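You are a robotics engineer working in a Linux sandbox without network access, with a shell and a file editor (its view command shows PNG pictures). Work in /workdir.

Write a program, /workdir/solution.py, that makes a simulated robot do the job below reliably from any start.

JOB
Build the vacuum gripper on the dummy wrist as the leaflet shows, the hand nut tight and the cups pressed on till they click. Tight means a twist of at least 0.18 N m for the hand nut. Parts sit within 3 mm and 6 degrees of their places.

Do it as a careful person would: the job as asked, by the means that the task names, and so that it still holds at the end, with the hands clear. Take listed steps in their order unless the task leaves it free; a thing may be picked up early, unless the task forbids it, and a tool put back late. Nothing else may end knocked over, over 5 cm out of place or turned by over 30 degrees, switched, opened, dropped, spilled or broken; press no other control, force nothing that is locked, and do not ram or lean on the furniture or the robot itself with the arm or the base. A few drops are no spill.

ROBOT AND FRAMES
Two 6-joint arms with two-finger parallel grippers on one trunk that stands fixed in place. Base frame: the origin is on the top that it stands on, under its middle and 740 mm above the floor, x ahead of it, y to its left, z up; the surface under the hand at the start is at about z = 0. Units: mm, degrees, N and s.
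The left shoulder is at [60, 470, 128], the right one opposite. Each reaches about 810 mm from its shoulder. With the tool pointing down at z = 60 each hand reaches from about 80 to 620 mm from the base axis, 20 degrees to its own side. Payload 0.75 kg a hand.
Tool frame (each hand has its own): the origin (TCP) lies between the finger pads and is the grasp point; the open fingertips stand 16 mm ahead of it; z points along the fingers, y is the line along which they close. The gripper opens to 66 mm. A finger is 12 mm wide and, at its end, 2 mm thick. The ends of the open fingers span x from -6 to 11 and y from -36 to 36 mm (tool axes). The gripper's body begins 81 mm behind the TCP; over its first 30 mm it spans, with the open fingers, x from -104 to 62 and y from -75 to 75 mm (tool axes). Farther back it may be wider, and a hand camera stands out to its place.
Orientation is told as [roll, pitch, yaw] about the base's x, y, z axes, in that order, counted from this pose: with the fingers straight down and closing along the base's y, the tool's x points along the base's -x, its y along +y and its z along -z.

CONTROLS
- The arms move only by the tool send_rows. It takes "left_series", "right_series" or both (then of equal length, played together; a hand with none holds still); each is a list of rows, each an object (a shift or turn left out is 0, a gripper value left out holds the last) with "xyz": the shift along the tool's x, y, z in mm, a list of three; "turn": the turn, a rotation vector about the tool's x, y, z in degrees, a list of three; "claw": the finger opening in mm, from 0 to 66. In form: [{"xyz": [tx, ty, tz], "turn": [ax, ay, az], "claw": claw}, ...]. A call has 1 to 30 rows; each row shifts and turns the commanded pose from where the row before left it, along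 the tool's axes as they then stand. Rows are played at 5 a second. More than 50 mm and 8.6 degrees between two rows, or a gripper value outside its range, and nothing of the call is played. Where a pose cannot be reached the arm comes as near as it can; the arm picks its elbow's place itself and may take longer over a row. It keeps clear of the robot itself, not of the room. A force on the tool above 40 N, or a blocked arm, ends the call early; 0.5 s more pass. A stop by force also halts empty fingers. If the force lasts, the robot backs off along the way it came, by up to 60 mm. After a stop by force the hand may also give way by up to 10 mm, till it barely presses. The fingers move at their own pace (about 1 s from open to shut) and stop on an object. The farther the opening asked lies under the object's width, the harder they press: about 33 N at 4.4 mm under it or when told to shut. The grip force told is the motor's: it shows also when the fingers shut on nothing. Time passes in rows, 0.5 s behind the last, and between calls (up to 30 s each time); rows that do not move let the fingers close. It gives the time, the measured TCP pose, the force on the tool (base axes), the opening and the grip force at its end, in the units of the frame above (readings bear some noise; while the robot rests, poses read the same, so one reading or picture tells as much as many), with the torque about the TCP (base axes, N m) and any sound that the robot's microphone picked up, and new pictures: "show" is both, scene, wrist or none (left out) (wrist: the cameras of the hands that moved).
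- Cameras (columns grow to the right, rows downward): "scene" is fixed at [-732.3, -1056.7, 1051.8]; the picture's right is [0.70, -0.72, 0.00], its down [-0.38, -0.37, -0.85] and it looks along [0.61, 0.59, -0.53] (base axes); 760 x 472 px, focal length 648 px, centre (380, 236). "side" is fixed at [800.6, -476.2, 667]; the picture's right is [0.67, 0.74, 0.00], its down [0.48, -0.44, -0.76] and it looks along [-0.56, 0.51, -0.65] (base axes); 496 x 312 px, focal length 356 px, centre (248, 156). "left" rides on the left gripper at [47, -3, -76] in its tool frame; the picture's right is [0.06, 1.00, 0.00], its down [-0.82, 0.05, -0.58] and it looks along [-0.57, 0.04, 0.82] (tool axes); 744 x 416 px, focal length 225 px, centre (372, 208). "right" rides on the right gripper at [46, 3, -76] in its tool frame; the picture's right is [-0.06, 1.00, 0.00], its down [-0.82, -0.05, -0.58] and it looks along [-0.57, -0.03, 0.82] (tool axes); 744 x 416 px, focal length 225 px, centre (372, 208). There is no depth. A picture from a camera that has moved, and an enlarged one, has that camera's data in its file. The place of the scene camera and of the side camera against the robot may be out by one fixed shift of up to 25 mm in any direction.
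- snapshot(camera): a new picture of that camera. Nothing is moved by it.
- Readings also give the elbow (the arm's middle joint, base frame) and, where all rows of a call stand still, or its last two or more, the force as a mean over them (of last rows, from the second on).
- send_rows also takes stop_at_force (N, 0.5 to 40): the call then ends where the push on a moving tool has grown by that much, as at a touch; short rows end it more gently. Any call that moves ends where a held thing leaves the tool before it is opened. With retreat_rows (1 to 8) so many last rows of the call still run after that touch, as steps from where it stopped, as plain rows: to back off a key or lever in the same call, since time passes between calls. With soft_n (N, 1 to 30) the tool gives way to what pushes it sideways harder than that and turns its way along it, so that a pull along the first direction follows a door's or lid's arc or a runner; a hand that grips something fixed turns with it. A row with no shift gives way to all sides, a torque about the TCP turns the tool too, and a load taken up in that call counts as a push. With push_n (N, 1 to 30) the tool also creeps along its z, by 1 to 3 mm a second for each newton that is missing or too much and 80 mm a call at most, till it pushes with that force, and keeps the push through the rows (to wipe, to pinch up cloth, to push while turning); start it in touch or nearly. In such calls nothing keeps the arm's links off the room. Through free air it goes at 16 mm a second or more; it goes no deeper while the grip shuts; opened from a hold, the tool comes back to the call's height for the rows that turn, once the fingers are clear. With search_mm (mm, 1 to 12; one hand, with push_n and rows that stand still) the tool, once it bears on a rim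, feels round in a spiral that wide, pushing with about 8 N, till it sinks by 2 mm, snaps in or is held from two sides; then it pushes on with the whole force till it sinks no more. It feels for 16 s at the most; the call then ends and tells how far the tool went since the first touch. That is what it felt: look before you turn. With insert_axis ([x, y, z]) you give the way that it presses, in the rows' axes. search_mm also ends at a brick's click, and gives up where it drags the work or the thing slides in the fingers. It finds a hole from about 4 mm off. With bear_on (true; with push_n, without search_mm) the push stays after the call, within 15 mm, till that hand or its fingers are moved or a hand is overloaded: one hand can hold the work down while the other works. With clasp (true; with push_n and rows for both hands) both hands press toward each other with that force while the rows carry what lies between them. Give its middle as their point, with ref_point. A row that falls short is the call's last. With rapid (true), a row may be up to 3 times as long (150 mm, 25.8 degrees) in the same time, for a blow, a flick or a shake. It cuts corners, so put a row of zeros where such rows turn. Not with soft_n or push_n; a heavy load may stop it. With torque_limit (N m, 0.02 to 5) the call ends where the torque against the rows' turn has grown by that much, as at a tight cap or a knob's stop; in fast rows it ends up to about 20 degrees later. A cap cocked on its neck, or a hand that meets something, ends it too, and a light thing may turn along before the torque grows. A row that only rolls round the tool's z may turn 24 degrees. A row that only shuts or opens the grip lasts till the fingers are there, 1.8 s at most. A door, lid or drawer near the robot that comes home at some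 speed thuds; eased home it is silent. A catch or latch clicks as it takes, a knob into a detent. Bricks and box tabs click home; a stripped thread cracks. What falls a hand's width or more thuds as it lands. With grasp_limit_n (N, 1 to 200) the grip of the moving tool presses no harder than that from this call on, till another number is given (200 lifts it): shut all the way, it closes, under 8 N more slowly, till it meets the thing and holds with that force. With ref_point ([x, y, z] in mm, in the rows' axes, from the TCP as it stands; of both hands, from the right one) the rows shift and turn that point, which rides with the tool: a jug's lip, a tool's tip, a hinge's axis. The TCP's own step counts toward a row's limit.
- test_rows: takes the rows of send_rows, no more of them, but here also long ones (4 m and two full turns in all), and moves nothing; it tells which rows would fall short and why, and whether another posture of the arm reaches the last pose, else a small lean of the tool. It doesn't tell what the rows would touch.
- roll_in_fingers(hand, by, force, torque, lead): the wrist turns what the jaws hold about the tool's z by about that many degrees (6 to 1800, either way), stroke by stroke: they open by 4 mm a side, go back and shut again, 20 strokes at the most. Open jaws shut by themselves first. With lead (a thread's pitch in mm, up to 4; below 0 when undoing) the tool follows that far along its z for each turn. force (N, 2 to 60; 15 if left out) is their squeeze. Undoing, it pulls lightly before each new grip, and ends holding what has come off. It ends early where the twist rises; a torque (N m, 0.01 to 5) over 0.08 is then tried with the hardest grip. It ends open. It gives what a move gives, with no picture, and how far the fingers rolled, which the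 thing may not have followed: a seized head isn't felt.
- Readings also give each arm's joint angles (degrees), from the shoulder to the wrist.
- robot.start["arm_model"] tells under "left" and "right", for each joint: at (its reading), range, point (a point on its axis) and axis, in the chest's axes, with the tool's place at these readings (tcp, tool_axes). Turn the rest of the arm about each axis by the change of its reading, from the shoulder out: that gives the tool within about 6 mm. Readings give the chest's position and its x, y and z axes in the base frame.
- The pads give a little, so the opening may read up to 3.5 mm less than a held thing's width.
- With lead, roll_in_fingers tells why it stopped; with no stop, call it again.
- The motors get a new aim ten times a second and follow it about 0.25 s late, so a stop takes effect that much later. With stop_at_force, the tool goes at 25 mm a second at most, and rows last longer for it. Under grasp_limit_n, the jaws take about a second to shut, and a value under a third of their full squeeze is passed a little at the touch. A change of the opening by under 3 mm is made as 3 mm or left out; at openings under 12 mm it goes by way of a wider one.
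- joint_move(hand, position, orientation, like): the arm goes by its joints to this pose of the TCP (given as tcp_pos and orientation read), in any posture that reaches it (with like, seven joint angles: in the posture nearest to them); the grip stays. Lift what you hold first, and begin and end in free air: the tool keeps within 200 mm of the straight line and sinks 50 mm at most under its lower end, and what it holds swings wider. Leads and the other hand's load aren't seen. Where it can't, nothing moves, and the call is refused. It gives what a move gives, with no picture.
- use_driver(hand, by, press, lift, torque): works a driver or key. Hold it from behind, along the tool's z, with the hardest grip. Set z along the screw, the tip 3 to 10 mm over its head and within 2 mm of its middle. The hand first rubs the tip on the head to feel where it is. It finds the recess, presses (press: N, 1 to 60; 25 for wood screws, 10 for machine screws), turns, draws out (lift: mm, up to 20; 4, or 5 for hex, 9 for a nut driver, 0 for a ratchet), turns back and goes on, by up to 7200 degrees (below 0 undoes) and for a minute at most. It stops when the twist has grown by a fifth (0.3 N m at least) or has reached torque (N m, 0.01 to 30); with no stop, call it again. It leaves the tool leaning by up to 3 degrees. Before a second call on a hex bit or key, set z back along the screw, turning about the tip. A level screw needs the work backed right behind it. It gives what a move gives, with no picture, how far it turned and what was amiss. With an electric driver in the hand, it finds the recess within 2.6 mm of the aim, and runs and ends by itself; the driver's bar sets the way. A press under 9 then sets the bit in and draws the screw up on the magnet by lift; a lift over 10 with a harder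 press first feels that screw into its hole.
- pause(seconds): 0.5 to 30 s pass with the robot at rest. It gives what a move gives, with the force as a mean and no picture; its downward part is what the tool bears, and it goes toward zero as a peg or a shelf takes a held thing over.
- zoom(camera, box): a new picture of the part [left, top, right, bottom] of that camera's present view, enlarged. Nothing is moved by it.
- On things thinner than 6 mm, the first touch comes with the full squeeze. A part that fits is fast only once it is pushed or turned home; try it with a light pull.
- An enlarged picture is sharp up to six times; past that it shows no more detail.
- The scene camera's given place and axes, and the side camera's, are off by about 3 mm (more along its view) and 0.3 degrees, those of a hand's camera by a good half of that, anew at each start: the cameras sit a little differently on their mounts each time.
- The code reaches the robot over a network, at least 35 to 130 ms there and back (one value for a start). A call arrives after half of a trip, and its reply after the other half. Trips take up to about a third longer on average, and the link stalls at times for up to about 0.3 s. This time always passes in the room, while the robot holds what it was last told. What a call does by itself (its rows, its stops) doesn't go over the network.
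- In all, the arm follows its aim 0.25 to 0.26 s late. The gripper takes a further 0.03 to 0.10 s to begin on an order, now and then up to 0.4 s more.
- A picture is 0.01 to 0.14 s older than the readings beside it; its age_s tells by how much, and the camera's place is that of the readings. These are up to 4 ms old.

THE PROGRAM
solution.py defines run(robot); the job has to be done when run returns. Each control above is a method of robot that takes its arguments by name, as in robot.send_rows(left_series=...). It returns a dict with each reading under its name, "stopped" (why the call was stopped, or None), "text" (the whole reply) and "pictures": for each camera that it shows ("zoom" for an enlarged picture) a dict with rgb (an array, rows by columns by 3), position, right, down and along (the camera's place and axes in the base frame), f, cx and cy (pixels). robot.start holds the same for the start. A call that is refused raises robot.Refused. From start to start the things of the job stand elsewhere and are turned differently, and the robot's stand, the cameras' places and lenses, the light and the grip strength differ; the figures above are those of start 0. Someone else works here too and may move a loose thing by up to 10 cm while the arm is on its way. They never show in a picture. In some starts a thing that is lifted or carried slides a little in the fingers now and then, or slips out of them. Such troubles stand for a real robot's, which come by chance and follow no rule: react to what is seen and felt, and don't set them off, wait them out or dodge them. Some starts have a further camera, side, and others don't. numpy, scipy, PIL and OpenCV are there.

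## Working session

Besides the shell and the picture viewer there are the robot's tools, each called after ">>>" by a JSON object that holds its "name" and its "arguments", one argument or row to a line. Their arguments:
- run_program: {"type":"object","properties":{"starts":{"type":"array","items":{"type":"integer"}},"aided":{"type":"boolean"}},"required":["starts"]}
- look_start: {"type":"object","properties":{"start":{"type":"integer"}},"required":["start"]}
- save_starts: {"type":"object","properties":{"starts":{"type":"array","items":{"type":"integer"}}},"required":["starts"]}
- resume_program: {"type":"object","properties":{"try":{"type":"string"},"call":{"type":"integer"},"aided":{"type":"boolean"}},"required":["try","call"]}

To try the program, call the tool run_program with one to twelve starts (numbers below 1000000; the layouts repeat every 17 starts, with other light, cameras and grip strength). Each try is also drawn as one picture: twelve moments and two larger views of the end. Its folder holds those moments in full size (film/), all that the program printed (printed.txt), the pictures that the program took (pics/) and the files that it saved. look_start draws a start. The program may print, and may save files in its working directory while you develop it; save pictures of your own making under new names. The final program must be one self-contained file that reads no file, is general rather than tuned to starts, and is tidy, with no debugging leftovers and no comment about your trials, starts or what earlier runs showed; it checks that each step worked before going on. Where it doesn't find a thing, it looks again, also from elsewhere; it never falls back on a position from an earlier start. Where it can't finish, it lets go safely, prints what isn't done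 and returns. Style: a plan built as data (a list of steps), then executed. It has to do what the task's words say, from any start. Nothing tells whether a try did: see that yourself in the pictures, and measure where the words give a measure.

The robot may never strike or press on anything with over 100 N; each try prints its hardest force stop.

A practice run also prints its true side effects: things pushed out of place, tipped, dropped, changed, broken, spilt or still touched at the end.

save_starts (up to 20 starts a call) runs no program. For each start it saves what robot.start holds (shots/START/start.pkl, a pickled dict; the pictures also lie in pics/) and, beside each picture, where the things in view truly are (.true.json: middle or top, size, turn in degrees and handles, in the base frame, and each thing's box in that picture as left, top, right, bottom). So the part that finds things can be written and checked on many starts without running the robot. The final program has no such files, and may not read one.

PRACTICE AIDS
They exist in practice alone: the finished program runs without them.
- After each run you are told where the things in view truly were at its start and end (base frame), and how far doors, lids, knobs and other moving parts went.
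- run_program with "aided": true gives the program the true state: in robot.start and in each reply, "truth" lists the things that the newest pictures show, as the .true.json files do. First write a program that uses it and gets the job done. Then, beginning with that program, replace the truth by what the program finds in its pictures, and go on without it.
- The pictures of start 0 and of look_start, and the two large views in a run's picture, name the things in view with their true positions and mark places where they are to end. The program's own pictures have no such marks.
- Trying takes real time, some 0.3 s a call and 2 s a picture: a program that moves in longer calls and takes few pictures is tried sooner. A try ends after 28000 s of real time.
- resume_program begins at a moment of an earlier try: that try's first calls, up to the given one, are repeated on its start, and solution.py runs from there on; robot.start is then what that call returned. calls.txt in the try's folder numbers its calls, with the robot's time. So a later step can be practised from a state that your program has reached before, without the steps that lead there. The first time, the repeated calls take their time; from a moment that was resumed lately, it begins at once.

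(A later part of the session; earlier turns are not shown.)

```bash
cd /workdir; cut -c1-170 runs/005_start0/printed.txt | head -130
```

```text
jm             t=2.9 [256.7, 3.1, 162.5] [1.2, 0.4, -0.6] [-2.4, 5.6, -1.3] [0.13, 0.06, 0.0] [67.2, 32.5, 0.0, 55.0, -0.1, 93.8, 66.6] None
dict_keys(['stopped', 'text', 'time', 'left_tcp_pos', 'left_orientation', 'left_contact_force', 'left_ft_torque', 'left_finger_gap', 'left_finger_force', 'left_joint angl
zero           t=3.6 [258.3, 0.7, 163.0] [1.1, 0.3, -0.4] [-2.3, 5.6, -2.0] [-0.14, -0.04, -0.03] [67.1, 33.1, 0.0, 53.8, -0.1, 94.2, 66.7] None
zero           t=4.4 [258.3, 0.6, 163.0] [1.1, 0.3, -0.4] [-3.5, 6.7, -2.0] [-0.1, -0.09, 0.02] [67.1, 33.2, 0.0, 53.8, -0.1, 94.2, 66.7] None
zero           t=5.2 [258.4, 0.6, 163.1] [1.1, 0.3, -0.4] [-2.2, 6.2, -1.9] [-0.1, -0.08, -0.07] [67.1, 33.2, 0.0, 53.8, -0.1, 94.2, 66.7] None
time: 5.2
left_tcp_pos: [258.4, 0.6, 163.1]
left_orientation: [1.1, 0.3, -0.4]
left_contact_force: [-2.2, 6.2, -1.9]
left_mean force: [-2.57, 6.15, -1.89]
left_ft_torque: [-0.1, -0.08, -0.07]
left_finger_gap: 66.1
left_finger_force: 0.1
left_joint angles: [67.1, 33.2, 0.0, 53.8, -0.1, 94.2, 66.7]
left_elbow: [143.0, 273.0, 347.1]
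right_tcp_pos: [301.1, -398.8, 295.5]
right_orientation: [-0.3, 1.1, -0.1]
right_contact_force: [3.1, 0.9, 2.2]
right_mean force: [2.81, 0.95, 2.32]
right_ft_torque: [0.01, 0.12, 0.01]
right_finger_gap: 66.1
right_finger_force: 0.0
right_joint angles: [16.4, -18.3, 0.0, 96.0, 0.0, 103.4, 16.5]
right_elbow: [23.8, -480.9, 432.0]
left joints allow a turn about the tool's z of: [240.0, -100.0]
chest position: [-0.0, -0.1, 128.2]
chest axes: [[1.0, 0.0, 0.0], [0.0, 1.0, 0.0], [0.0, 0.0, 1.0]]
pause          t=6.7 [258.5, 0.5, 163.1] [1.1, 0.3, -0.4] [-2.5, 5.6, -1.0] [-0.08, -0.08, -0.02] [67.1, 33.2, 0.0, 53.7, -0.1, 94.2, 66.7] None
[1.0, 0, 0]    t=7.5 [258.5, 0.5, 163.0] [1.1, 0.3, -0.3] [-1.0, 0.7, 0.6] [0.07, -0.03, -0.01] [67.1, 33.2, 0.0, 53.7, -0.1, 94.2, 66.8] None
[1.0, 0, 0]    t=8.2 [258.4, 0.7, 162.6] [1.1, 0.4, -0.2] [0.7, -1.2, 1.7] [0.1, 0.02, 0.0] [67.1, 33.2, 0.0, 53.8, -0.1, 94.2, 66.9] None
[1.0, 0, 0]    t=9.0 [258.4, 0.7, 162.5] [1.2, 0.4, -0.2] [0.0, -1.5, 0.8] [0.07, 0.0, 0.0] [67.1, 33.2, 0.0, 53.8, -0.1, 94.2, 66.9] None
[1.0, 0, 0]    t=9.8 [258.4, 0.9, 162.4] [1.2, 0.4, -0.1] [1.2, -0.8, 1.0] [0.06, -0.01, 0.0] [67.1, 33.2, 0.0, 53.8, -0.1, 94.2, 67.0] None
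[1.0, 0, 0]    t=10.5 [256.9, 0.7, 161.4] [1.3, 0.4, -0.1] [1.5, -2.9, 1.4] [0.12, 0.04, -0.02] [67.3, 33.2, 0.0, 54.0, -0.1, 94.2, 67.1] None
[-1.0, 0, 0]   t=11.3 [256.9, 1.0, 160.8] [1.4, 0.5, -0.1] [2.3, -3.8, 0.6] [0.16, 0.03, 0.0] [67.3, 33.2, 0.0, 54.1, -0.1, 94.2, 67.1] None
[-1.0, 0, 0]   t=12.0 [256.9, 1.1, 160.7] [1.4, 0.5, -0.1] [0.7, -0.9, 0.3] [0.05, 0.02, 0.01] [67.3, 33.2, 0.0, 54.1, -0.1, 94.1, 67.1] None
[-1.0, 0, 0]   t=12.8 [256.9, 1.1, 160.7] [1.4, 0.5, -0.1] [-1.6, 3.3, -1.6] [-0.09, -0.04, 0.0] [67.3, 33.2, 0.0, 54.1, -0.1, 94.1, 67.1] None
[-1.0, 0, 0]   t=13.6 [257.1, 1.1, 160.8] [1.4, 0.5, -0.1] [-0.6, 1.6, -2.1] [0.01, -0.03, 0.01] [67.2, 33.2, 0.0, 54.1, -0.1, 94.1, 67.1] None
[-1.0, 0, 0]   t=14.3 [257.8, 1.3, 160.8] [1.4, 0.5, -0.1] [-2.4, 4.9, -1.9] [-0.03, -0.05, 0.03] [67.2, 33.2, 0.0, 54.1, -0.1, 94.1, 67.0] None
[-1.0, 0, 0]   t=15.1 [258.5, 1.6, 160.7] [1.4, 0.5, 0.0] [-2.2, 5.0, -1.0] [-0.04, -0.01, 0.0] [67.1, 33.2, 0.0, 54.1, 0.0, 94.1, 67.0] None
[-1.0, 0, 0]   t=15.8 [260.2, 0.9, 162.4] [1.1, 0.4, 0.0] [-3.6, 6.1, -1.6] [-0.14, -0.06, 0.02] [66.9, 33.3, 0.0, 53.6, 0.0, 94.2, 66.9] None
[-1.0, 0, 0]   t=16.6 [261.4, 0.4, 163.2] [1.0, 0.3, 0.0] [-3.5, 6.7, -2.7] [-0.07, -0.08, 0.0] [66.8, 33.5, 0.0, 53.2, 0.0, 94.4, 66.8] None
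[-1.0, 0, 0]   t=17.4 [262.6, 1.2, 163.3] [1.0, 0.3, 0.0] [-0.7, 2.5, -0.9] [-0.02, 0.01, 0.0] [66.7, 33.5, 0.0, 53.2, 0.0, 94.4, 66.6] None
[-1.0, 0, 0]   t=18.1 [262.9, 1.3, 163.2] [1.0, 0.3, 0.0] [-2.3, 4.6, -0.8] [-0.07, -0.02, 0.0] [66.6, 33.5, 0.0, 53.2, 0.0, 94.4, 66.6] None
[1.0, 0, 0]    t=18.9 [263.0, 1.3, 163.1] [1.0, 0.4, 0.0] [-2.9, 5.3, -1.7] [-0.09, -0.06, -0.02] [66.6, 33.5, 0.0, 53.2, 0.0, 94.4, 66.6] None
[1.0, 0, 0]    t=19.7 [263.0, 1.2, 163.1] [1.0, 0.4, 0.0] [-0.8, 2.7, -0.6] [-0.01, -0.03, -0.03] [66.6, 33.5, 0.0, 53.1, 0.0, 94.4, 66.6] None
[1.0, 0, 0]    t=20.4 [263.0, 1.3, 163.0] [1.0, 0.4, 0.0] [2.4, -2.7, 1.6] [0.09, 0.04, 0.0] [66.6, 33.5, 0.0, 53.1, 0.0, 94.4, 66.6] None
[1.0, 0, 0]    t=21.2 [262.9, 1.3, 162.8] [1.1, 0.4, 0.0] [-0.1, -0.6, 1.3] [0.07, 0.0, -0.02] [66.6, 33.5, 0.0, 53.2, 0.0, 94.4, 66.6] None
[1.0, 0, 0]    t=21.9 [261.7, 1.0, 161.5] [1.3, 0.5, 0.0] [1.9, -3.9, 1.5] [0.11, 0.02, -0.06] [66.8, 33.6, 0.0, 53.4, 0.0, 94.4, 66.7] None
[0, 1.0, 0]    t=22.7 [260.9, 2.1, 158.2] [1.6, 0.6, 0.0] [2.0, -5.2, 1.8] [0.13, 0.03, -0.04] [66.8, 33.5, 0.0, 54.0, 0.0, 94.2, 66.7] None
[0, 1.0, 0]    t=23.5 [260.1, 3.2, 154.8] [1.9, 0.7, 0.0] [3.3, -6.8, 1.8] [0.16, 0.04, 0.0] [66.8, 33.5, 0.0, 54.7, 0.0, 93.8, 66.8] None
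[0, 1.0, 0]    t=24.2 [259.9, 3.5, 154.2] [2.0, 0.8, 0.0] [2.8, -6.6, 1.5] [0.11, 0.06, -0.02] [66.8, 33.5, 0.0, 54.9, 0.0, 93.8, 66.8] None
[0, 1.0, 0]    t=25.0 [259.8, 3.8, 153.1] [2.2, 0.8, 0.0] [2.1, -6.6, 0.8] [0.12, 0.06, 0.02] [66.8, 33.5, 0.0, 55.1, 0.0, 93.8, 66.8] None
[0, 1.0, 0]    t=25.7 [259.4, 5.0, 151.4] [2.4, 0.9, 0.0] [3.9, -7.3, 1.2] [0.15, 0.05, 0.05] [66.8, 33.4, 0.0, 55.5, 0.0, 93.6, 66.8] None
[0, -1.0, 0]   t=26.5 [259.5, 4.9, 151.5] [2.3, 0.9, 0.0] [3.2, -7.6, 1.9] [0.14, 0.04, -0.04] [66.8, 33.4, 0.0, 55.5, 0.0, 93.5, 66.8] None
[0, -1.0, 0]   t=27.2 [259.7, 4.3, 152.8] [2.2, 0.9, 0.0] [-0.2, 0.6, -0.9] [-0.14, -0.06, 0.0] [66.8, 33.4, 0.0, 55.4, 0.0, 93.6, 66.7] None
[0, -1.0, 0]   t=28.0 [259.7, 4.2, 153.2] [2.1, 0.8, 0.0] [-1.2, 1.7, -2.1] [-0.06, -0.04, 0.02] [66.8, 33.4, 0.0, 55.3, 0.0, 93.6, 66.7] None
[0, -1.0, 0]   t=28.8 [260.4, 2.9, 157.2] [1.6, 0.6, 0.0] [-1.3, 3.6, -2.9] [-0.11, -0.06, 0.01] [66.8, 33.4, 0.0, 54.5, 0.0, 93.9, 66.7] None
[0, -1.0, 0]   t=29.5 [260.4, 2.1, 158.4] [1.5, 0.6, 0.0] [-2.0, 4.4, -1.9] [-0.11, -0.05, -0.01] [66.8, 33.4, 0.0, 54.3, 0.0, 93.9, 66.7] None
[0, -1.0, 0]   t=30.3 [260.9, 1.3, 160.6] [1.2, 0.4, 0.0] [-2.0, 5.6, -2.3] [-0.12, -0.04, -0.03] [66.8, 33.4, 0.0, 53.8, 0.0, 94.1, 66.8] None
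[0, -1.0, 0]   t=31.0 [260.6, 1.1, 161.5] [1.1, 0.4, 0.0] [-3.2, 6.2, -2.5] [-0.12, -0.09, 0.0] [66.9, 33.4, 0.0, 53.7, 0.0, 94.2, 66.8] None
[0, -1.0, 0]   t=31.8 [261.0, -0.4, 162.5] [1.0, 0.4, 0.0] [-1.9, 6.4, -1.8] [-0.11, -0.03, -0.01] [66.9, 33.7, 0.0, 53.0, 0.0, 94.4, 66.8] None
[0, -1.0, 0]   t=32.6 [261.1, -1.7, 162.3] [1.0, 0.4, 0.0] [-2.7, 6.4, -2.9] [-0.11, -0.06, -0.01] [66.9, 34.0, 0.0, 52.5, 0.0, 94.6, 66.9] None
[0, -1.0, 0]   t=33.3 [260.8, -2.3, 162.4] [1.1, 0.4, 0.0] [-2.0, 6.9, -1.7] [-0.15, -0.08, -0.03] [67.0, 34.1, 0.0, 52.2, 0.0, 94.8, 66.9] None
[0, 1.0, 0]    t=34.1 [260.7, -2.3, 162.4] [1.1, 0.4, 0.0] [-2.6, 6.9, -2.0] [-0.13, -0.06, 0.0] [67.0, 34.2, 0.0, 52.2, 0.0, 94.8, 66.9] None
[0, 1.0, 0]    t=34.8 [260.6, -2.0, 161.9] [1.2, 0.4, 0.0] [0.9, -2.3, 2.0] [0.11, 0.04, 0.03] [67.0, 34.2, 0.0, 52.3, 0.0, 94.8, 66.9] None
[0, 1.0, 0]    t=35.6 [260.2, -1.4, 160.4] [1.3, 0.5, 0.0] [1.5, -3.9, 2.0] [0.11, 0.04, 0.02] [67.0, 34.2, 0.0, 52.5, 0.0, 94.8, 66.9] None
[0, 1.0, 0]    t=36.4 [260.3, -0.8, 158.9] [1.5, 0.6, 0.0] [2.2, -3.2, 2.5] [0.08, 0.05, 0.0] [67.0, 34.2, 0.0, 52.9, 0.0, 94.6, 66.9] None
[0, 1.0, 0]    t=37.1 [259.7, 0.2, 155.9] [1.8, 0.7, 0.0] [2.8, -5.1, 1.2] [0.1, 0.01, 0.0] [67.0, 34.2, 0.0, 53.4, 0.0, 94.4, 66.9] None
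[0, 0, 1.0]    t=37.9 [259.8, -0.1, 155.7] [1.7, 0.7, 0.0] [1.8, -6.5, 2.1] [0.12, 0.1, -0.03] [67.0, 34.1, 0.0, 53.5, 0.0, 94.3, 66.9] None
[0, 0, 1.0]    t=38.6 [259.6, 0.3, 153.1] [1.9, 0.8, 0.0] [2.4, -6.1, 1.0] [0.11, 0.03, 0.01] [67.0, 34.1, 0.0, 54.0, 0.0, 93.9, 66.9] None
[0, 0, 1.0]    t=39.4 [259.7, 0.2, 153.1] [1.9, 0.7, 0.0] [2.5, -6.2, 1.4] [0.14, 0.0, -0.02] [67.0, 34.1, 0.0, 54.0, 0.0, 93.9, 66.9] None
[0, 0, 1.0]    t=40.1 [259.5, 0.7, 149.2] [2.0, 0.8, 0.0] [3.2, -6.7, 2.0] [0.14, 0.04, 0.03] [67.0, 34.1, 0.0, 54.8, 0.0, 93.3, 66.9] None
[0, 0, 1.0]    t=41.1 [259.5, 0.7, 149.3] [2.0, 0.8, 0.0] [1.8, -3.7, 0.4] [0.09, 0.01, -0.01] [67.0, 34.1, 0.0, 54.8, 0.0, 93.3, 66.9] None
[0, 0, -1.0]   t=41.9 [259.6, 0.5, 149.3] [1.9, 0.8, 0.0] [0.9, -3.6, -0.5] [0.01, 0.02, -0.03] [67.0, 34.1, 0.0, 54.8, 0.0, 93.2, 66.9] None
[0, 0, -1.0]   t=42.6 [259.6, 0.6, 149.4] [2.0, 0.8, 0.0] [-0.9, -1.2, -1.4] [-0.11, -0.03, 0.03] [67.0, 34.0, 0.0, 54.8, 0.0, 93.2, 66.9] None
[0, 0, -1.0]   t=43.4 [259.1, 1.4, 149.6] [2.1, 0.9, 0.0] [-0.7, 0.5, -1.1] [-0.14, -0.03, 0.0] [67.0, 34.0, 0.0, 54.8, 0.0, 93.5, 66.9] None
[0, 0, -1.0]   t=44.1 [259.2, 1.3, 152.0] [2.1, 0.8, 0.0] [-0.5, 0.5, -1.5] [-0.1, -0.05, 0.0] [67.0, 34.0, 0.0, 54.4, 0.0, 93.8, 66.9] None
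[0, 0, -1.0]   t=45.0 [259.2, 1.2, 152.2] [2.0, 0.8, 0.0] [-0.7, 0.9, -1.8] [-0.11, -0.07, -0.01] [67.0, 34.0, 0.0, 54.4, 0.0, 93.8, 66.9] None
[0, 0, -1.0]   t=45.8 [259.5, 1.0, 154.8] [1.9, 0.8, 0.0] [-0.6, 1.1, -2.9] [-0.08, -0.06, 0.07] [67.0, 34.0, 0.0, 54.0, 0.0, 94.1, 66.9] None
[0, 0, -1.0]   t=46.5 [259.5, 0.8, 156.5] [1.8, 0.7, 0.0] [-1.8, 2.8, -2.8] [-0.07, -0.08, 0.01] [67.0, 34.0, 0.0, 53.6, 0.0, 94.4, 66.9] None
[0, 0, -1.0]   t=47.3 [259.6, 0.5, 158.1] [1.7, 0.7, 0.0] [0.2, 0.9, -1.2] [-0.12, -0.07, 0.02] [67.0, 34.0, 0.0, 53.3, 0.0, 94.6, 66.9] None
[0, 0, -1.0]   t=48.0 [259.4, 1.0, 159.0] [1.9, 0.7, 0.0] [-0.7, 2.2, -1.3] [-0.12, -0.04, 0.0] [67.0, 34.0, 0.0, 53.2, 0.0, 94.9, 66.9] None
[0, 0, -1.0]   t=48.8 [259.5, 1.0, 159.2] [1.8, 0.7, 0.0] [-0.7, 1.1, -2.1] [-0.12, -0.08, 0.0] [67.0, 34.0, 0.0, 53.1, 0.0, 94.9, 66.9] None
[0, 0, 1.0]    t=49.5 [259.7, 0.4, 160.9] [1.6, 0.6, 0.0] [-0.6, 4.3, -2.3] [-0.1, -0.08, -0.03] [67.0, 34.0, 0.0, 52.8, 0.0, 95.0, 66.9] None
[0, 0, 1.0]    t=50.3 [259.7, 0.4, 161.0] [1.6, 0.6, 0.0] [0.4, -1.4, -0.4] [0.05, 0.02, -0.02] [67.0, 34.0, 0.0, 52.8, 0.0, 95.1, 66.9] None
[0, 0, 1.0]    t=51.1 [259.9, 0.0, 161.0] [1.5, 0.6, 0.0] [2.1, -5.3, 2.0] [0.13, 0.05, -0.03] [67.0, 34.0, 0.0, 52.8, 0.0, 94.9, 66.9] None
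[0, 0, 1.0]    t=51.8 [260.1, 0.0, 160.2] [1.5, 0.6, 0.0] [1.3, -3.5, 1.8] [0.14, 0.07, -0.01] [67.0, 33.9, 0.0, 53.0, 0.0, 94.7, 66.9] None
[0, 0, 1.0]    t=52.6 [259.5, 0.5, 156.6] [1.7, 0.7, 0.0] [1.1, -6.2, 1.6] [0.14, 0.04, 0.02] [67.0, 33.9, 0.0, 53.6, 0.0, 94.3, 66.9] None
turn[1.0, 0, 0] t=53.4 [258.6, -0.6, 150.7] [1.1, 0.8, 0.0] [3.9, -8.4, 1.7] [0.15, 0.0, 0.01] [67.0, 33.6, 0.0, 55.4, 0.4, 92.4, 66.9] None
turn[1.0, 0, 0] t=54.2 [259.1, -0.1, 150.8] [0.5, 0.9, 0.0] [3.4, -8.3, 0.6] [0.18, 0.02, -0.02] [66.8, 33.0, 0.0, 56.4, 0.7, 91.5, 66.7] None
turn[1.0, 0, 0] t=55.0 [259.4, -0.0, 150.9] [-0.9, 0.7, 0.0] [2.6, -7.8, 1.0] [0.14, 0.02, 0.0] [66.6, 31.8, 0.0, 58.4, 1.0, 89.3, 66.6] None
turn[-1.0, 0, 0] t=55.7 [258.9, 0.8, 155.1] [-0.7, 0.8, 0.0] [-1.4, 3.4, -2.4] [-0.13, -0.04, 0.02] [66.6, 31.7, 0.0, 57.7, 1.0, 90.3, 66.6] None
turn[-1.0, 0, 0] t=56.5 [260.6, 1.3, 162.0] [0.0, 0.5, 0.1] [-2.6, 7.2, -1.7] [-0.1, 0.01, -0.03] [66.6, 32.3, 0.0, 55.4, 0.6, 92.5, 66.7] None
turn[-1.0, 0, 0] t=57.5 [261.1, 1.5, 162.5] [0.6, 0.6, 0.1] [-2.6, 6.2, -2.1] [-0.13, -0.03, -0.05] [66.6, 32.9, 0.0, 54.3, 0.3, 93.7, 66.7] None
turn[-1.0, 0, 0] t=58.2 [260.9, 1.4, 162.1] [2.0, 0.6, 0.1] [-2.6, 6.6, -1.8] [-0.11, 0.01, 0.0] [66.9, 34.1, 0.0, 52.3, -0.2, 95.6, 66.9] None
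turn[-1.0, 0, 0] t=59.0 [261.3, 1.8, 162.7] [2.8, 0.4, 0.1] [-3.1, 6.8, -1.2] [-0.13, -0.01, -0.04] [67.0, 34.8, 0.0, 51.1, -0.7, 97.0, 67.0] None
turn[-1.0, 0, 0] t=59.9 [259.7, 1.9, 162.4] [3.8, 0.3, 0.0] [-2.8, 6.2, -2.8] [-0.13, -0.05, -0.05] [67.3, 35.4, 0.0, 50.1, -1.1, 98.2, 67.2] None
turn[1.0, 0, 0] t=60.6 [259.1, 0.6, 158.6] [3.6, 0.5, 0.0] [2.4, -5.0, 2.0] [0.15, -0.02, 0.04] [67.3, 35.6, 0.0, 50.5, -0.9, 97.4, 67.2] None
turn[1.0, 0, 0] t=61.4 [258.8, -0.2, 150.9] [3.4, 1.0, 0.0] [3.5, -7.8, 0.9] [0.11, -0.01, 0.02] [67.2, 35.5, 0.0, 52.0, -0.4, 96.0, 67.1] None
turn[1.0, 0, 0] t=62.1 [259.0, -0.0, 150.9] [2.4, 0.7, -0.1] [3.6, -8.8, 0.7] [0.1, 0.02, 0.01] [67.2, 34.5, 0.0, 53.7, -0.2, 94.3, 67.0] None
turn[0, 1.0, 0] t=63.0 [259.0, 0.5, 151.2] [2.0, 1.8, 0.0] [-0.2, 0.8, -1.3] [-0.1, -0.07, -0.03] [66.7, 34.5, 0.0, 53.7, 0.9, 94.4, 66.7] None
turn[0, 1.0, 0] t=63.7 [258.8, 1.0, 152.9] [1.9, 2.5, 0.1] [-0.9, 1.0, -2.1] [-0.1, -0.08, 0.0] [66.4, 34.5, 0.0, 53.4, 1.6, 94.8, 66.5] None
turn[0, 1.0, 0] t=64.5 [258.9, 0.9, 159.5] [1.3, 3.3, 0.1] [-1.9, 5.6, -1.5] [-0.11, -0.1, 0.06] [66.1, 34.5, 0.0, 52.2, 2.5, 95.8, 66.3] None
turn[0, -1.0, 0] t=65.2 [260.7, 0.5, 159.0] [1.3, 2.7, 0.2] [2.9, -3.9, 1.8] [0.11, 0.08, 0.0] [66.1, 34.5, 0.0, 52.3, 2.0, 95.5, 66.3] None
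turn[0, -1.0, 0] t=66.0 [260.6, 0.5, 155.8] [1.6, 2.1, 0.2] [3.6, -6.9, 1.1] [0.08, 0.1, -0.03] [66.3, 34.5, 0.0, 52.9, 1.4, 94.9, 66.5] None
turn[0, -1.0, 0] t=66.8 [260.1, 0.3, 152.2] [2.1, 1.0, 0.1] [3.2, -7.2, 2.3] [0.07, 0.12, 0.02] [66.9, 34.5, 0.0, 53.6, 0.2, 94.3, 66.9] None
turn[0, -1.0, 0] t=67.5 [261.7, 0.6, 151.2] [2.1, 0.0, 0.1] [3.1, -9.1, 2.0] [0.09, 0.1, 0.01] [67.1, 34.2, 0.0, 54.3, -0.8, 93.5, 67.1] None
turn[0, -1.0, 0] t=68.3 [260.5, 0.1, 151.2] [2.0, -1.1, -0.1] [4.2, -8.2, 2.6] [0.13, 0.09, 0.0] [67.6, 33.7, 0.0, 55.1, -1.7, 92.7, 67.4] None
turn[0, -1.0, 0] t=69.0 [261.3, 0.9, 151.5] [2.2, -1.8, -0.2] [3.1, -7.5, 1.3] [0.12, 0.07, -0.01] [67.7, 33.5, 0.0, 55.4, -2.5, 92.5, 67.5] None
turn[0, 1.0, 0] t=69.8 [258.9, 0.7, 151.6] [2.0, -1.2, -0.2] [-0.3, 0.3, -2.9] [-0.16, -0.12, 0.0] [67.7, 33.3, 0.0, 55.7, -1.8, 92.4, 67.5] None
turn[0, 1.0, 0] t=70.6 [258.1, 1.0, 152.8] [1.9, -0.4, -0.2] [-0.4, 1.8, -2.8] [-0.1, -0.09, 0.0] [67.5, 33.3, 0.0, 55.4, -1.1, 92.8, 67.3] None
turn[0, 1.0, 0] t=71.3 [258.6, 1.7, 157.5] [1.5, 0.4, -0.2] [-1.7, 3.7, -2.6] [-0.09, -0.08, 0.03] [67.1, 33.3, 0.0, 54.5, -0.2, 93.7, 66.9] None
turn[0, 0, 1.0] t=72.1 [258.6, 1.6, 157.7] [1.5, 0.4, -0.6] [-1.1, 2.4, -1.3] [-0.04, 0.02, 0.03] [67.1, 33.3, 0.0, 54.5, -0.1, 93.7, 66.5] None
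turn[0, 0, 1.0] t=72.9 [258.8, 0.6, 159.2] [1.2, 0.4, -1.8] [-2.3, 4.4, -2.6] [-0.14, -0.05, 0.03] [67.1, 33.3, 0.0, 54.2, -0.2, 93.8, 65.3] None
turn[0, 0, 1.0] t=73.6 [259.0, 0.9, 160.1] [1.3, 0.4, -2.6] [-0.7, 1.7, -0.9] [-0.07, -0.05, 0.0] [67.1, 33.3, 0.0, 54.1, -0.2, 93.9, 64.4] None
turn[0, 0, -1.0] t=74.4 [258.7, 0.8, 161.3] [1.3, 0.4, -2.4] [-2.6, 5.1, -1.4] [-0.1, -0.04, 0.0] [67.1, 33.3, 0.0, 53.8, -0.1, 94.2, 64.6] None
turn[0, 0, -1.0] t=75.1 [258.7, 0.8, 161.4] [1.3, 0.4, -1.4] [-2.8, 5.7, -2.4] [-0.14, -0.1, -0.01] [67.1, 33.3, 0.0, 53.8, -0.1, 94.2, 65.6] None
turn[0, 0, -1.0] t=75.9 [258.8, 0.7, 161.7] [1.3, 0.3, -0.5] [-2.4, 5.5, -3.0] [-0.14, -0.06, -0.02] [67.1, 33.3, 0.0, 53.7, -0.1, 94.3, 66.5] None
turn[0, 0, -1.0] t=76.6 [259.0, 0.6, 161.9] [1.2, 0.3, 0.7] [-2.8, 6.1, -2.3] [-0.15, -0.09, -0.02] [67.1, 33.3, 0.0, 53.6, -0.1, 94.3, 67.8] None
turn[0, 0, -1.0] t=77.4 [259.0, 0.5, 161.9] [1.2, 0.3, 1.7] [-1.9, 3.5, -1.2] [-0.01, -0.04, 0.0] [67.1, 33.4, 0.0, 53.6, -0.1, 94.3, 68.7] None
turn[0, 0, -1.0] t=78.2 [259.1, 0.5, 161.9] [1.2, 0.3, 2.7] [0.1, -2.1, 0.9] [0.12, 0.0, -0.03] [67.1, 33.4, 0.0, 53.6, -0.1, 94.3, 69.7] None
turn[0, 0, 1.0] t=78.9 [259.1, 0.5, 161.8] [1.3, 0.3, 2.3] [0.4, -0.8, 0.7] [0.08, 0.01, -0.01] [67.1, 33.4, 0.0, 53.6, -0.1, 94.3, 69.3] None
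turn[0, 0, 1.0] t=79.7 [259.1, 0.5, 161.8] [1.2, 0.3, 1.3] [-1.6, 3.2, -1.4] [-0.01, -0.02, 0.03] [67.1, 33.4, 0.0, 53.6, -0.1, 94.3, 68.3] None
turn[0, 0, 1.0] t=80.4 [259.1, 0.5, 161.8] [1.2, 0.3, 0.3] [-2.1, 3.8, -1.1] [0.0, -0.03, 0.03] [67.1, 33.4, 0.0, 53.6, -0.1, 94.3, 67.3] None
[20.0, 0, 0]   t=81.2 [241.0, -0.0, 152.2] [2.4, 0.7, 0.0] [3.2, -8.2, 2.1] [0.14, -0.02, -0.01] [69.0, 32.7, 0.0, 56.6, -0.1, 93.2, 69.0] None
[-20.0, 0, 0]  t=82.0 [259.9, 2.6, 162.1] [1.1, 0.3, 0.2] [-1.5, 6.9, -0.8] [-0.09, -0.05, 0.01] [66.9, 32.9, 0.0, 54.4, -0.1, 93.8, 67.1] None
[-20.0, 0, 0]  t=82.7 [280.3, 1.6, 162.6] [1.1, 0.3, 0.2] [-3.2, 7.2, -2.1] [-0.1, -0.02, -0.01] [64.9, 35.4, 0.0, 49.9, -0.1, 95.8, 65.0] None
[20.0, 0, 0]   t=83.5 [261.2, -0.9, 151.7] [2.3, 0.8, -0.2] [3.8, -8.6, 1.0] [0.15, 0.0, -0.03] [66.9, 35.0, 0.0, 52.8, -0.1, 94.7, 66.6] None
[0, 20.0, 0]   t=84.2 [260.3, 17.9, 153.9] [2.2, 0.8, 0.1] [3.5, -7.0, 0.9] [0.1, -0.03, 0.01] [66.2, 30.2, 0.0, 60.5, -0.1, 91.6, 66.2] None
[0, -20.0, 0]  t=85.0 [259.9, 2.2, 163.1] [1.1, 0.3, -0.1] [-2.3, 6.8, -2.5] [-0.09, -0.06, -0.03] [66.9, 32.9, 0.0, 54.2, -0.1, 94.1, 66.8] None
```

```bash
cd /workdir; cat > dev/x2.py <<'E'
import numpy as np, pickle, cv2, time
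from scipy.spatial.transform import Rotation as Rot
R0=np.diag([-1.,1,-1])
def ori2R(o): return Rot.from_euler('xyz',o,degrees=True).as_matrix()@R0
def proj(p,X):
    d=np.array(X,float)-p['position']; z=d@p['along']
    return p['cx']+p['f']*(d@p['right'])/z, p['cy']+p['f']*(d@p['down'])/z
def zoom(robot,cam,p,X,k):
    u,v=proj(p,X); H,W=p['rgb'].shape[:2]; w,h=W/k,H/k
    l=min(max(u-w/2,0),W-w); t=min(max(v-h/2,0),H-h)
    return robot.zoom(camera=cam,box=[l,t,l+w,t+h])
def run(robot):
    T=robot.start['truth']; print(T)
    things=T if isinstance(T,list) else T['things']
    robot.joint_move(hand='right',position=[250,-560,330],orientation=[0,0,0])
    robot.joint_move(hand='left',position=[250,560,330],orientation=[0,0,0])
    sc=robot.snapshot(camera='scene')['pictures']['scene']
    done=set()
    for t in things:
        if t['name'] in done or t['name'] in('leaflet','strip rest'): continue
        done.add(t['name'])
        zoom(robot,'scene',sc,t['centre'],6 if t['size'][0]<100 else 4)
    hold=[t for t in things if t['name']=='stem holder'][0]['centre']
    zoom(robot,'scene',sc,[hold[0]-50,hold[1]+240,40],5)
E
cp dev/x2.py solution.py
```

```text
(no output)
```

>>> {"name": "run_program", "arguments": {
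  "starts": [3,5,12,2],
  "aided": true
}}

```text
start 3: the program ran to its end; ended at 5 s after 11 calls; force stops 0; side effects: none; picture: runs/006_start3/film.png
truly, at the start (base frame, mm): wrist adapter middle [387.0, 24.0, 8.0], turned 160.0 degrees; vacuum manifold middle [141.0, 168.0, 11.0], turned 80.0 degrees; cup stem middle [297.0, -461.0, 26.0], turned -101.0 degrees; cup stem middle [191.0, -202.0, 26.0], turned 11.0 degrees; cup stem middle [420.0, -171.0, 26.0], turned 93.0 degrees; cup stem middle [349.0, -169.0, 26.0], turned -92.0 degrees; clamp strip middle [302.0, 194.0, 18.0], turned -88.0 degrees; hand nut middle [251.0, 36.0, 9.0], turned 105.0 degrees; suction cup middle [229.0, -123.0, 12.0], turned -41.0 degrees; suction cup middle [218.0, -365.0, 12.0], turned 155.0 degrees; suction cup middle [456.0, -321.0, 12.0], turned -141.0 degrees; suction cup middle [332.0, -538.0, 12.0], turned -116.0 degrees; stem holder middle [355.0, -305.0, 9.0], turned -90.0 degrees; strip rest middle [302.0, 194.0, 7.0], turned -88.0 degrees; leaflet middle [597.0, 15.0, 133.0], turned -95.0 degrees
truly, at the end (base frame, mm): wrist adapter middle [387.0, 24.0, 8.0], turned 160.0 degrees; vacuum manifold middle [141.0, 168.0, 11.0], turned 80.0 degrees; cup stem middle [297.0, -461.0, 26.0], turned -101.0 degrees; cup stem middle [191.0, -202.0, 26.0], turned 11.0 degrees; cup stem middle [420.0, -171.0, 26.0], turned 93.0 degrees; cup stem middle [349.0, -169.0, 26.0], turned -92.0 degrees; clamp strip middle [302.0, 194.0, 18.0], turned -88.0 degrees; hand nut middle [251.0, 36.0, 9.0], turned 105.0 degrees; suction cup middle [229.0, -123.0, 12.0], turned -41.0 degrees; suction cup middle [218.0, -365.0, 12.0], turned 155.0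 degrees; suction cup middle [456.0, -321.0, 12.0], turned -141.0 degrees; suction cup middle [332.0, -538.0, 12.0], turned -116.0 degrees; stem holder middle [355.0, -305.0, 9.0], turned -90.0 degrees
[{'name': 'wrist adapter', 'centre': [387.0, 24.0, 8.0], 'size': [58.0, 50.0, 16.0], 'yaw': 160.0, 'tilt': 0, 'foot_top_z': [0.0, 16.0]}, {'name': 'vacuum manifold', 'centre': [141.0, 168.0, 11.0], 'size': [224.0, 36.0, 22.0], 'yaw': 80.0, 'tilt': 0, 'foot_top_z': [0.0, 22.0]}, {'name': 'cup stem', 'centre': [297.0, -461.0, 26.0], 'size': [18.0, 18.0, 51.0], 'yaw': -101.0, 'tilt': 0, 'foot_top_z': [0.0, 51.0]}, {'name': 'cup stem', 'centre': [191.0, -202.0, 26.0], 'size': [18.0, 18.0, 51.0], 'yaw': 11.0, 'tilt': 0, 'foot_top_z': [0.0, 51.0]}, {'name': 'cup stem', 'centre': [420.0, -171.0, 26.0], 'size': [18.0, 18.0, 51.0], 'yaw': 93.0, 'tilt': 0, 'foot_top_z': [0.0, 51.0]}, {'name': 'cup stem', 'centre': [349.0, -169.0, 26.0], 'size': [18.0, 18.0, 51.0], 'yaw': -92.0, 'tilt': 0, 'foot_top_z': [0.0, 51.0]}, {'name': 'clamp strip', 'centre': [302.0, 194.0, 18.0], 'size': [200.0, 26.0, 8.0], 'yaw': -88.0, 'tilt': 0, 'foot_top_z': [14.0, 22.0]}, {'name': 'hand nut', 'centre': [251.0, 36.0, 9.0], 'size': [28.0, 28.0, 18.0], 'yaw': 105.0, 'tilt': 0, 'foot_top_z': [0.0, 18.0]}, {'name': 'suction cup', 'centre': [229.0, -123.0, 12.0], 'size': [30.0, 30.0, 24.0], 'yaw': -41.0, 'tilt': 0, 'foot_top_z': [0.0, 24.0]}, {'name': 'suction cup', 'centre': [218.0, -365.0, 12.0], 'size': [30.0, 30.0, 24.0], 'yaw': 155.0, 'tilt': 0, 'foot_top_z': [0.0, 24.0]}, {'name': 'suction cup', 'centre': [456.0, -321.0, 12.0], 'size': [30.0, 30.0, 24.0], 'yaw': -141.0, 'tilt': 0, 'foot_top_z': [0.0, 24.0]}, {'name': 'suction cup', 'centre': [332.0, -538.0, 12.0], 'size': [30.0, 30.0, 24.0], 'yaw': -116.0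, 'tilt': 0, 'foot_top_z': [0.0, 24.0]}, {'name': 'stem holder', 'centre': [355.0, -305.0, 9.0], 'size': [170.0, 40.0, 17.0], 'yaw': -90.0, 'tilt': 0, 'foot_top_z': [0.0, 17.0]}, {'name': 'strip rest', 'centre': [302.0, 194.0, 7.0], 'size': [170.0, 50.0, 14.0], 'yaw': -88.0, 'tilt': 0, 'foot_top_z': [0.0, 14.0]}, {'name': 'leaflet', 'centre': [597.0, 15.0, 133.0], 'size': [420.0, 193.0, 265.0], 'yaw': -95.0, 'tilt': 0, 'foot_top_z': [0.0, 265.0]}]

start 5: the program ran to its end; ended at 6 s after 11 calls; force stops 0; side effects: none; picture: runs/006_start5/film.png
truly, at the start (base frame, mm): wrist adapter middle [281.0, 91.0, 8.0], turned -130.0 degrees; vacuum manifold middle [415.0, 215.0, 11.0], turned -173.0 degrees; cup stem middle [364.0, -239.0, 26.0], turned 131.0 degrees; cup stem middle [373.0, -173.0, 26.0], turned -24.0 degrees; cup stem middle [217.0, -397.0, 26.0], turned -146.0 degrees; cup stem middle [242.0, -236.0, 26.0], turned -59.0 degrees; clamp strip middle [215.0, 268.0, 18.0], turned -78.0 degrees; hand nut middle [278.0, -177.0, 9.0], turned 131.0 degrees; suction cup middle [378.0, 1.0, 12.0], turned -52.0 degrees; suction cup middle [396.0, -374.0, 12.0], turned -140.0 degrees; suction cup middle [85.0, -214.0, 12.0], turned 32.0 degrees; suction cup middle [384.0, -113.0, 12.0], turned 74.0 degrees; stem holder middle [305.0, -305.0, 9.0], turned -90.0 degrees; leaflet middle [564.0, -157.0, 133.0], turned -86.0 degrees; strip rest middle [215.0, 268.0, 7.0], turned -78.0 degrees
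truly, at the end (base frame, mm): wrist adapter middle [281.0, 91.0, 8.0], turned -130.0 degrees; vacuum manifold middle [415.0, 215.0, 11.0], turned -173.0 degrees; cup stem middle [364.0, -239.0, 26.0], turned 131.0 degrees; cup stem middle [373.0, -173.0, 26.0], turned -24.0 degrees; cup stem middle [217.0, -397.0, 26.0], turned -146.0 degrees; cup stem middle [242.0, -236.0, 26.0], turned -59.0 degrees; clamp strip middle [215.0, 268.0, 18.0], turned -78.0 degrees; hand nut middle [278.0, -177.0, 9.0], turned 131.0 degrees; suction cup middle [378.0, 1.0, 12.0], turned -52.0 degrees; suction cup middle [396.0, -374.0, 12.0], turned -140.0 degrees; suction cup middle [85.0, -214.0, 12.0], turned 32.0 degrees; suction cup middle [384.0, -113.0, 12.0], turned 74.0 degrees; stem holder middle [305.0, -305.0, 9.0], turned -90.0 degrees; strip rest middle [215.0, 268.0, 7.0], turned -78.0 degrees
[{'name': 'wrist adapter', 'centre': [281.0, 91.0, 8.0], 'size': [58.0, 50.0, 16.0], 'yaw': -130.0, 'tilt': 0, 'foot_top_z': [0.0, 16.0]}, {'name': 'vacuum manifold', 'centre': [415.0, 215.0, 11.0], 'size': [224.0, 36.0, 22.0], 'yaw': -173.0, 'tilt': 0, 'foot_top_z': [0.0, 22.0]}, {'name': 'cup stem', 'centre': [364.0, -239.0, 26.0], 'size': [18.0, 18.0, 51.0], 'yaw': 131.0, 'tilt': 0, 'foot_top_z': [0.0, 51.0]}, {'name': 'cup stem', 'centre': [373.0, -173.0, 26.0], 'size': [18.0, 18.0, 51.0], 'yaw': -24.0, 'tilt': 0, 'foot_top_z': [0.0, 51.0]}, {'name': 'cup stem', 'centre': [217.0, -397.0, 26.0], 'size': [18.0, 18.0, 51.0], 'yaw': -146.0, 'tilt': 0, 'foot_top_z': [0.0, 51.0]}, {'name': 'cup stem', 'centre': [242.0, -236.0, 26.0], 'size': [18.0, 18.0, 51.0], 'yaw': -59.0, 'tilt': 0, 'foot_top_z': [0.0, 51.0]}, {'name': 'clamp strip', 'centre': [215.0, 268.0, 18.0], 'size': [200.0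, 26.0, 8.0], 'yaw': -78.0, 'tilt': 0, 'foot_top_z': [14.0, 22.0]}, {'name': 'hand nut', 'centre': [278.0, -177.0, 9.0], 'size': [28.0, 28.0, 18.0], 'yaw': 131.0, 'tilt': 0, 'foot_top_z': [0.0, 18.0]}, {'name': 'suction cup', 'centre': [378.0, 1.0, 12.0], 'size': [30.0, 30.0, 24.0], 'yaw': -52.0, 'tilt': 0, 'foot_top_z': [0.0, 24.0]}, {'name': 'suction cup', 'centre': [396.0, -374.0, 12.0], 'size': [30.0, 30.0, 24.0], 'yaw': -140.0, 'tilt': 0, 'foot_top_z': [0.0, 24.0]}, {'name': 'suction cup', 'centre': [85.0, -214.0, 12.0], 'size': [30.0, 30.0, 24.0], 'yaw': 32.0, 'tilt': 0, 'foot_top_z': [0.0, 24.0]}, {'name': 'suction cup', 'centre': [384.0, -113.0, 12.0], 'size': [30.0, 30.0, 24.0], 'yaw': 74.0, 'tilt': 0, 'foot_top_z': [0.0, 24.0]}, {'name': 'stem holder', 'centre': [305.0, -305.0, 9.0], 'size': [170.0, 40.0, 17.0], 'yaw': -90.0, 'tilt': 0, 'foot_top_z': [0.0, 17.0]}, {'name': 'leaflet', 'centre': [564.0, -157.0, 133.0], 'size': [420.0, 193.0, 265.0], 'yaw': -86.0, 'tilt': 0, 'foot_top_z': [0.0, 265.0]}, {'name': 'strip rest', 'centre': [215.0, 268.0, 7.0], 'size': [170.0, 50.0, 14.0], 'yaw': -78.0, 'tilt': 0, 'foot_top_z': [0.0, 14.0]}]

start 12: the program ran to its end; ended at 5 s after 11 calls; force stops 0; side effects: none; picture: runs/006_start12/film.png
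truly, at the start (base frame, mm): wrist adapter middle [404.0, 80.0, 8.0], turned 115.0 degrees; vacuum manifold middle [382.0, 307.0, 11.0], turned 58.0 degrees; cup stem middle [387.0, -152.0, 26.0], turned -136.0 degrees; cup stem middle [513.0, -276.0, 26.0], turned -54.0 degrees; cup stem middle [90.0, -151.0, 26.0], turned -172.0 degrees; cup stem middle [411.0, -90.0, 26.0], turned -36.0 degrees; clamp strip middle [265.0, 315.0, 18.0], turned -90.0 degrees; hand nut middle [136.0, 193.0, 9.0], turned -120.0 degrees; suction cup middle [208.0, -68.0, 12.0], turned 176.0 degrees; suction cup middle [292.0, 80.0, 12.0], turned 138.0 degrees; suction cup middle [446.0, -278.0, 12.0], turned -32.0 degrees; suction cup middle [236.0, -357.0, 12.0], turned 70.0 degrees; leaflet middle [584.0, 2.0, 133.0], turned -86.0 degrees; stem holder middle [355.0, -255.0, 9.0], turned -90.0 degrees; strip rest middle [265.0, 315.0, 7.0], turned -90.0 degrees
truly, at the end (base frame, mm): wrist adapter middle [404.0, 80.0, 8.0], turned 115.0 degrees; vacuum manifold middle [382.0, 307.0, 11.0], turned 58.0 degrees; cup stem middle [387.0, -152.0, 26.0], turned -136.0 degrees; cup stem middle [513.0, -276.0, 26.0], turned -54.0 degrees; cup stem middle [90.0, -151.0, 26.0], turned -172.0 degrees; cup stem middle [411.0, -90.0, 26.0], turned -36.0 degrees; clamp strip middle [265.0, 315.0, 18.0], turned -90.0 degrees; hand nut middle [136.0, 193.0, 9.0], turned -120.0 degrees; suction cup middle [208.0, -68.0, 12.0], turned 176.0 degrees; suction cup middle [292.0, 80.0, 12.0], turned 138.0 degrees; suction cup middle [446.0, -278.0, 12.0], turned -32.0 degrees; suction cup middle [236.0, -357.0, 12.0], turned 70.0 degrees; strip rest middle [265.0, 315.0, 7.0], turned -90.0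 degrees
[{'name': 'wrist adapter', 'centre': [404.0, 80.0, 8.0], 'size': [58.0, 50.0, 16.0], 'yaw': 115.0, 'tilt': 0, 'foot_top_z': [0.0, 16.0]}, {'name': 'vacuum manifold', 'centre': [382.0, 307.0, 11.0], 'size': [224.0, 36.0, 22.0], 'yaw': 58.0, 'tilt': 0, 'foot_top_z': [0.0, 22.0]}, {'name': 'cup stem', 'centre': [387.0, -152.0, 26.0], 'size': [18.0, 18.0, 51.0], 'yaw': -136.0, 'tilt': 0, 'foot_top_z': [0.0, 51.0]}, {'name': 'cup stem', 'centre': [513.0, -276.0, 26.0], 'size': [18.0, 18.0, 51.0], 'yaw': -54.0, 'tilt': 0, 'foot_top_z': [0.0, 51.0]}, {'name': 'cup stem', 'centre': [90.0, -151.0, 26.0], 'size': [18.0, 18.0, 51.0], 'yaw': -172.0, 'tilt': 0, 'foot_top_z': [0.0, 51.0]}, {'name': 'cup stem', 'centre': [411.0, -90.0, 26.0], 'size': [18.0, 18.0, 51.0], 'yaw': -36.0, 'tilt': 0, 'foot_top_z': [0.0, 51.0]}, {'name': 'clamp strip', 'centre': [265.0, 315.0, 18.0], 'size': [200.0, 26.0, 8.0], 'yaw': -90.0, 'tilt': 0, 'foot_top_z': [14.0, 22.0]}, {'name': 'hand nut', 'centre': [136.0, 193.0, 9.0], 'size': [28.0, 28.0, 18.0], 'yaw': -120.0, 'tilt': 0, 'foot_top_z': [0.0, 18.0]}, {'name': 'suction cup', 'centre': [208.0, -68.0, 12.0], 'size': [30.0, 30.0, 24.0], 'yaw': 176.0, 'tilt': 0, 'foot_top_z': [0.0, 24.0]}, {'name': 'suction cup', 'centre': [292.0, 80.0, 12.0], 'size': [30.0, 30.0, 24.0], 'yaw': 138.0, 'tilt': 0, 'foot_top_z': [0.0, 24.0]}, {'name': 'suction cup', 'centre': [446.0, -278.0, 12.0], 'size': [30.0, 30.0, 24.0], 'yaw': -32.0, 'tilt': 0, 'foot_top_z': [0.0, 24.0]}, {'name': 'suction cup', 'centre': [236.0, -357.0, 12.0], 'size': [30.0, 30.0, 24.0], 'yaw': 70.0, 'tilt': 0, 'foot_top_z': [0.0, 24.0]}, {'name': 'leaflet', 'centre': [584.0, 2.0, 133.0], 'size': [420.0, 193.0, 265.0], 'yaw': -86.0, 'tilt': 0, 'foot_top_z': [0.0, 265.0]}, {'name': 'stem holder',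 'centre': [355.0, -255.0, 9.0], 'size': [170.0, 40.0, 17.0], 'yaw': -90.0, 'tilt': 0, 'foot_top_z': [0.0, 17.0]}, {'name': 'strip rest', 'centre': [265.0, 315.0, 7.0], 'size': [170.0, 50.0, 14.0], 'yaw': -90.0, 'tilt': 0, 'foot_top_z': [0.0, 14.0]}]

start 2: the program ran to its end; ended at 6 s after 11 calls; force stops 0; side effects: none; picture: runs/006_start2/film.png
truly, at the start (base frame, mm): wrist adapter middle [121.0, 72.0, 8.0], turned -54.0 degrees; vacuum manifold middle [356.0, 200.0, 11.0], turned 94.0 degrees; cup stem middle [351.0, -248.0, 26.0], turned -167.0 degrees; cup stem middle [341.0, -153.0, 26.0], turned 10.0 degrees; cup stem middle [236.0, -284.0, 26.0], turned 100.0 degrees; cup stem middle [293.0, -218.0, 26.0], turned -45.0 degrees; clamp strip middle [235.0, 229.0, 18.0], turned -122.0 degrees; hand nut middle [135.0, -89.0, 9.0], turned 50.0 degrees; suction cup middle [190.0, -353.0, 12.0], turned -88.0 degrees; suction cup middle [115.0, -299.0, 12.0], turned -136.0 degrees; suction cup middle [435.0, -238.0, 12.0], turned 32.0 degrees; suction cup middle [210.0, -224.0, 12.0], turned -55.0 degrees; stem holder middle [305.0, -355.0, 9.0], turned -90.0 degrees; leaflet middle [575.0, -163.0, 133.0], turned -90.0 degrees; strip rest middle [235.0, 229.0, 7.0], turned -122.0 degrees
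truly, at the end (base frame, mm): wrist adapter middle [121.0, 72.0, 8.0], turned -54.0 degrees; vacuum manifold middle [356.0, 200.0, 11.0], turned 94.0 degrees; cup stem middle [351.0, -248.0, 26.0], turned -167.0 degrees; cup stem middle [341.0, -153.0, 26.0], turned 10.0 degrees; cup stem middle [236.0, -284.0, 26.0], turned 100.0 degrees; cup stem middle [293.0, -218.0, 26.0], turned -45.0 degrees; clamp strip middle [235.0, 229.0, 18.0], turned -122.0 degrees; hand nut middle [135.0, -89.0, 9.0], turned 50.0 degrees; suction cup middle [190.0, -353.0, 12.0], turned -88.0 degrees; suction cup middle [115.0, -299.0, 12.0], turned -136.0 degrees; suction cup middle [435.0, -238.0, 12.0], turned 32.0 degrees; suction cup middle [210.0, -224.0, 12.0], turned -55.0 degrees; stem holder middle [305.0, -355.0, 9.0], turned -90.0 degrees
[{'name': 'wrist adapter', 'centre': [121.0, 72.0, 8.0], 'size': [58.0, 50.0, 16.0], 'yaw': -54.0, 'tilt': 0, 'foot_top_z': [0.0, 16.0]}, {'name': 'vacuum manifold', 'centre': [356.0, 200.0, 11.0], 'size': [224.0, 36.0, 22.0], 'yaw': 94.0, 'tilt': 0, 'foot_top_z': [0.0, 22.0]}, {'name': 'cup stem', 'centre': [351.0, -248.0, 26.0], 'size': [18.0, 18.0, 51.0], 'yaw': -167.0, 'tilt': 0, 'foot_top_z': [0.0, 51.0]}, {'name': 'cup stem', 'centre': [341.0, -153.0, 26.0], 'size': [18.0, 18.0, 51.0], 'yaw': 10.0, 'tilt': 0, 'foot_top_z': [0.0, 51.0]}, {'name': 'cup stem', 'centre': [236.0, -284.0, 26.0], 'size': [18.0, 18.0, 51.0], 'yaw': 100.0, 'tilt': 0, 'foot_top_z': [0.0, 51.0]}, {'name': 'cup stem', 'centre': [293.0, -218.0, 26.0], 'size': [18.0, 18.0, 51.0], 'yaw': -45.0, 'tilt': 0, 'foot_top_z': [0.0, 51.0]}, {'name': 'clamp strip', 'centre': [235.0, 229.0, 18.0], 'size': [200.0, 26.0, 8.0], 'yaw': -122.0, 'tilt': 0, 'foot_top_z': [14.0, 22.0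]}, {'name': 'hand nut', 'centre': [135.0, -89.0, 9.0], 'size': [28.0, 28.0, 18.0], 'yaw': 50.0, 'tilt': 0, 'foot_top_z': [0.0, 18.0]}, {'name': 'suction cup', 'centre': [190.0, -353.0, 12.0], 'size': [30.0, 30.0, 24.0], 'yaw': -88.0, 'tilt': 0, 'foot_top_z': [0.0, 24.0]}, {'name': 'suction cup', 'centre': [115.0, -299.0, 12.0], 'size': [30.0, 30.0, 24.0], 'yaw': -136.0, 'tilt': 0, 'foot_top_z': [0.0, 24.0]}, {'name': 'suction cup', 'centre': [435.0, -238.0, 12.0], 'size': [30.0, 30.0, 24.0], 'yaw': 32.0, 'tilt': 0, 'foot_top_z': [0.0, 24.0]}, {'name': 'suction cup', 'centre': [210.0, -224.0, 12.0], 'size': [30.0, 30.0, 24.0], 'yaw': -55.0, 'tilt': 0, 'foot_top_z': [0.0, 24.0]}, {'name': 'stem holder', 'centre': [305.0, -355.0, 9.0], 'size': [170.0, 40.0, 17.0], 'yaw': -90.0, 'tilt': 0, 'foot_top_z': [0.0, 17.0]}, {'name': 'leaflet', 'centre': [575.0, -163.0, 133.0], 'size': [420.0, 193.0, 265.0], 'yaw': -90.0, 'tilt': 0, 'foot_top_z': [0.0, 265.0]}, {'name': 'strip rest', 'centre': [235.0, 229.0, 7.0], 'size': [170.0, 50.0, 14.0], 'yaw': -122.0, 'tilt': 0, 'foot_top_z': [0.0, 14.0]}]
```

```bash
cd /workdir; cat > dev/mont.py <<'E'
import sys,cv2,numpy as np
def mont(files,out,cols=3,w=None):
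    ims=[cv2.imread(f) if isinstance(f,str) else f for f in files]
    W=w or ims[0].shape[1]; H=int(ims[0].shape[0]*W/ims[0].shape[1])
    ims=[cv2.resize(i,(W,H),interpolation=cv2.INTER_AREA) if i.shape[:2]!=(H,W) else i for i in ims]
    for i,f in zip(ims,files):
        if isinstance(f,str): cv2.putText(i,f.split('/')[-1][:40],(4,14),0,.45,(0,255,255),1)
    while len(ims)%cols: ims.append(np.zeros_like(ims[0]))
    cv2.imwrite(out,np.vstack([np.hstack(ims[k:k+cols]) for k in range(0,len(ims),cols)]))
if __name__=='__main__':
    mont(sys.argv[4:],sys.argv[1],int(sys.argv[2]),int(sys.argv[3]) or None)
E
python3 dev/mont.py pics/m.png 2 0 runs/006_start3/pics/*zoom.png
```

```text
(no output)
```

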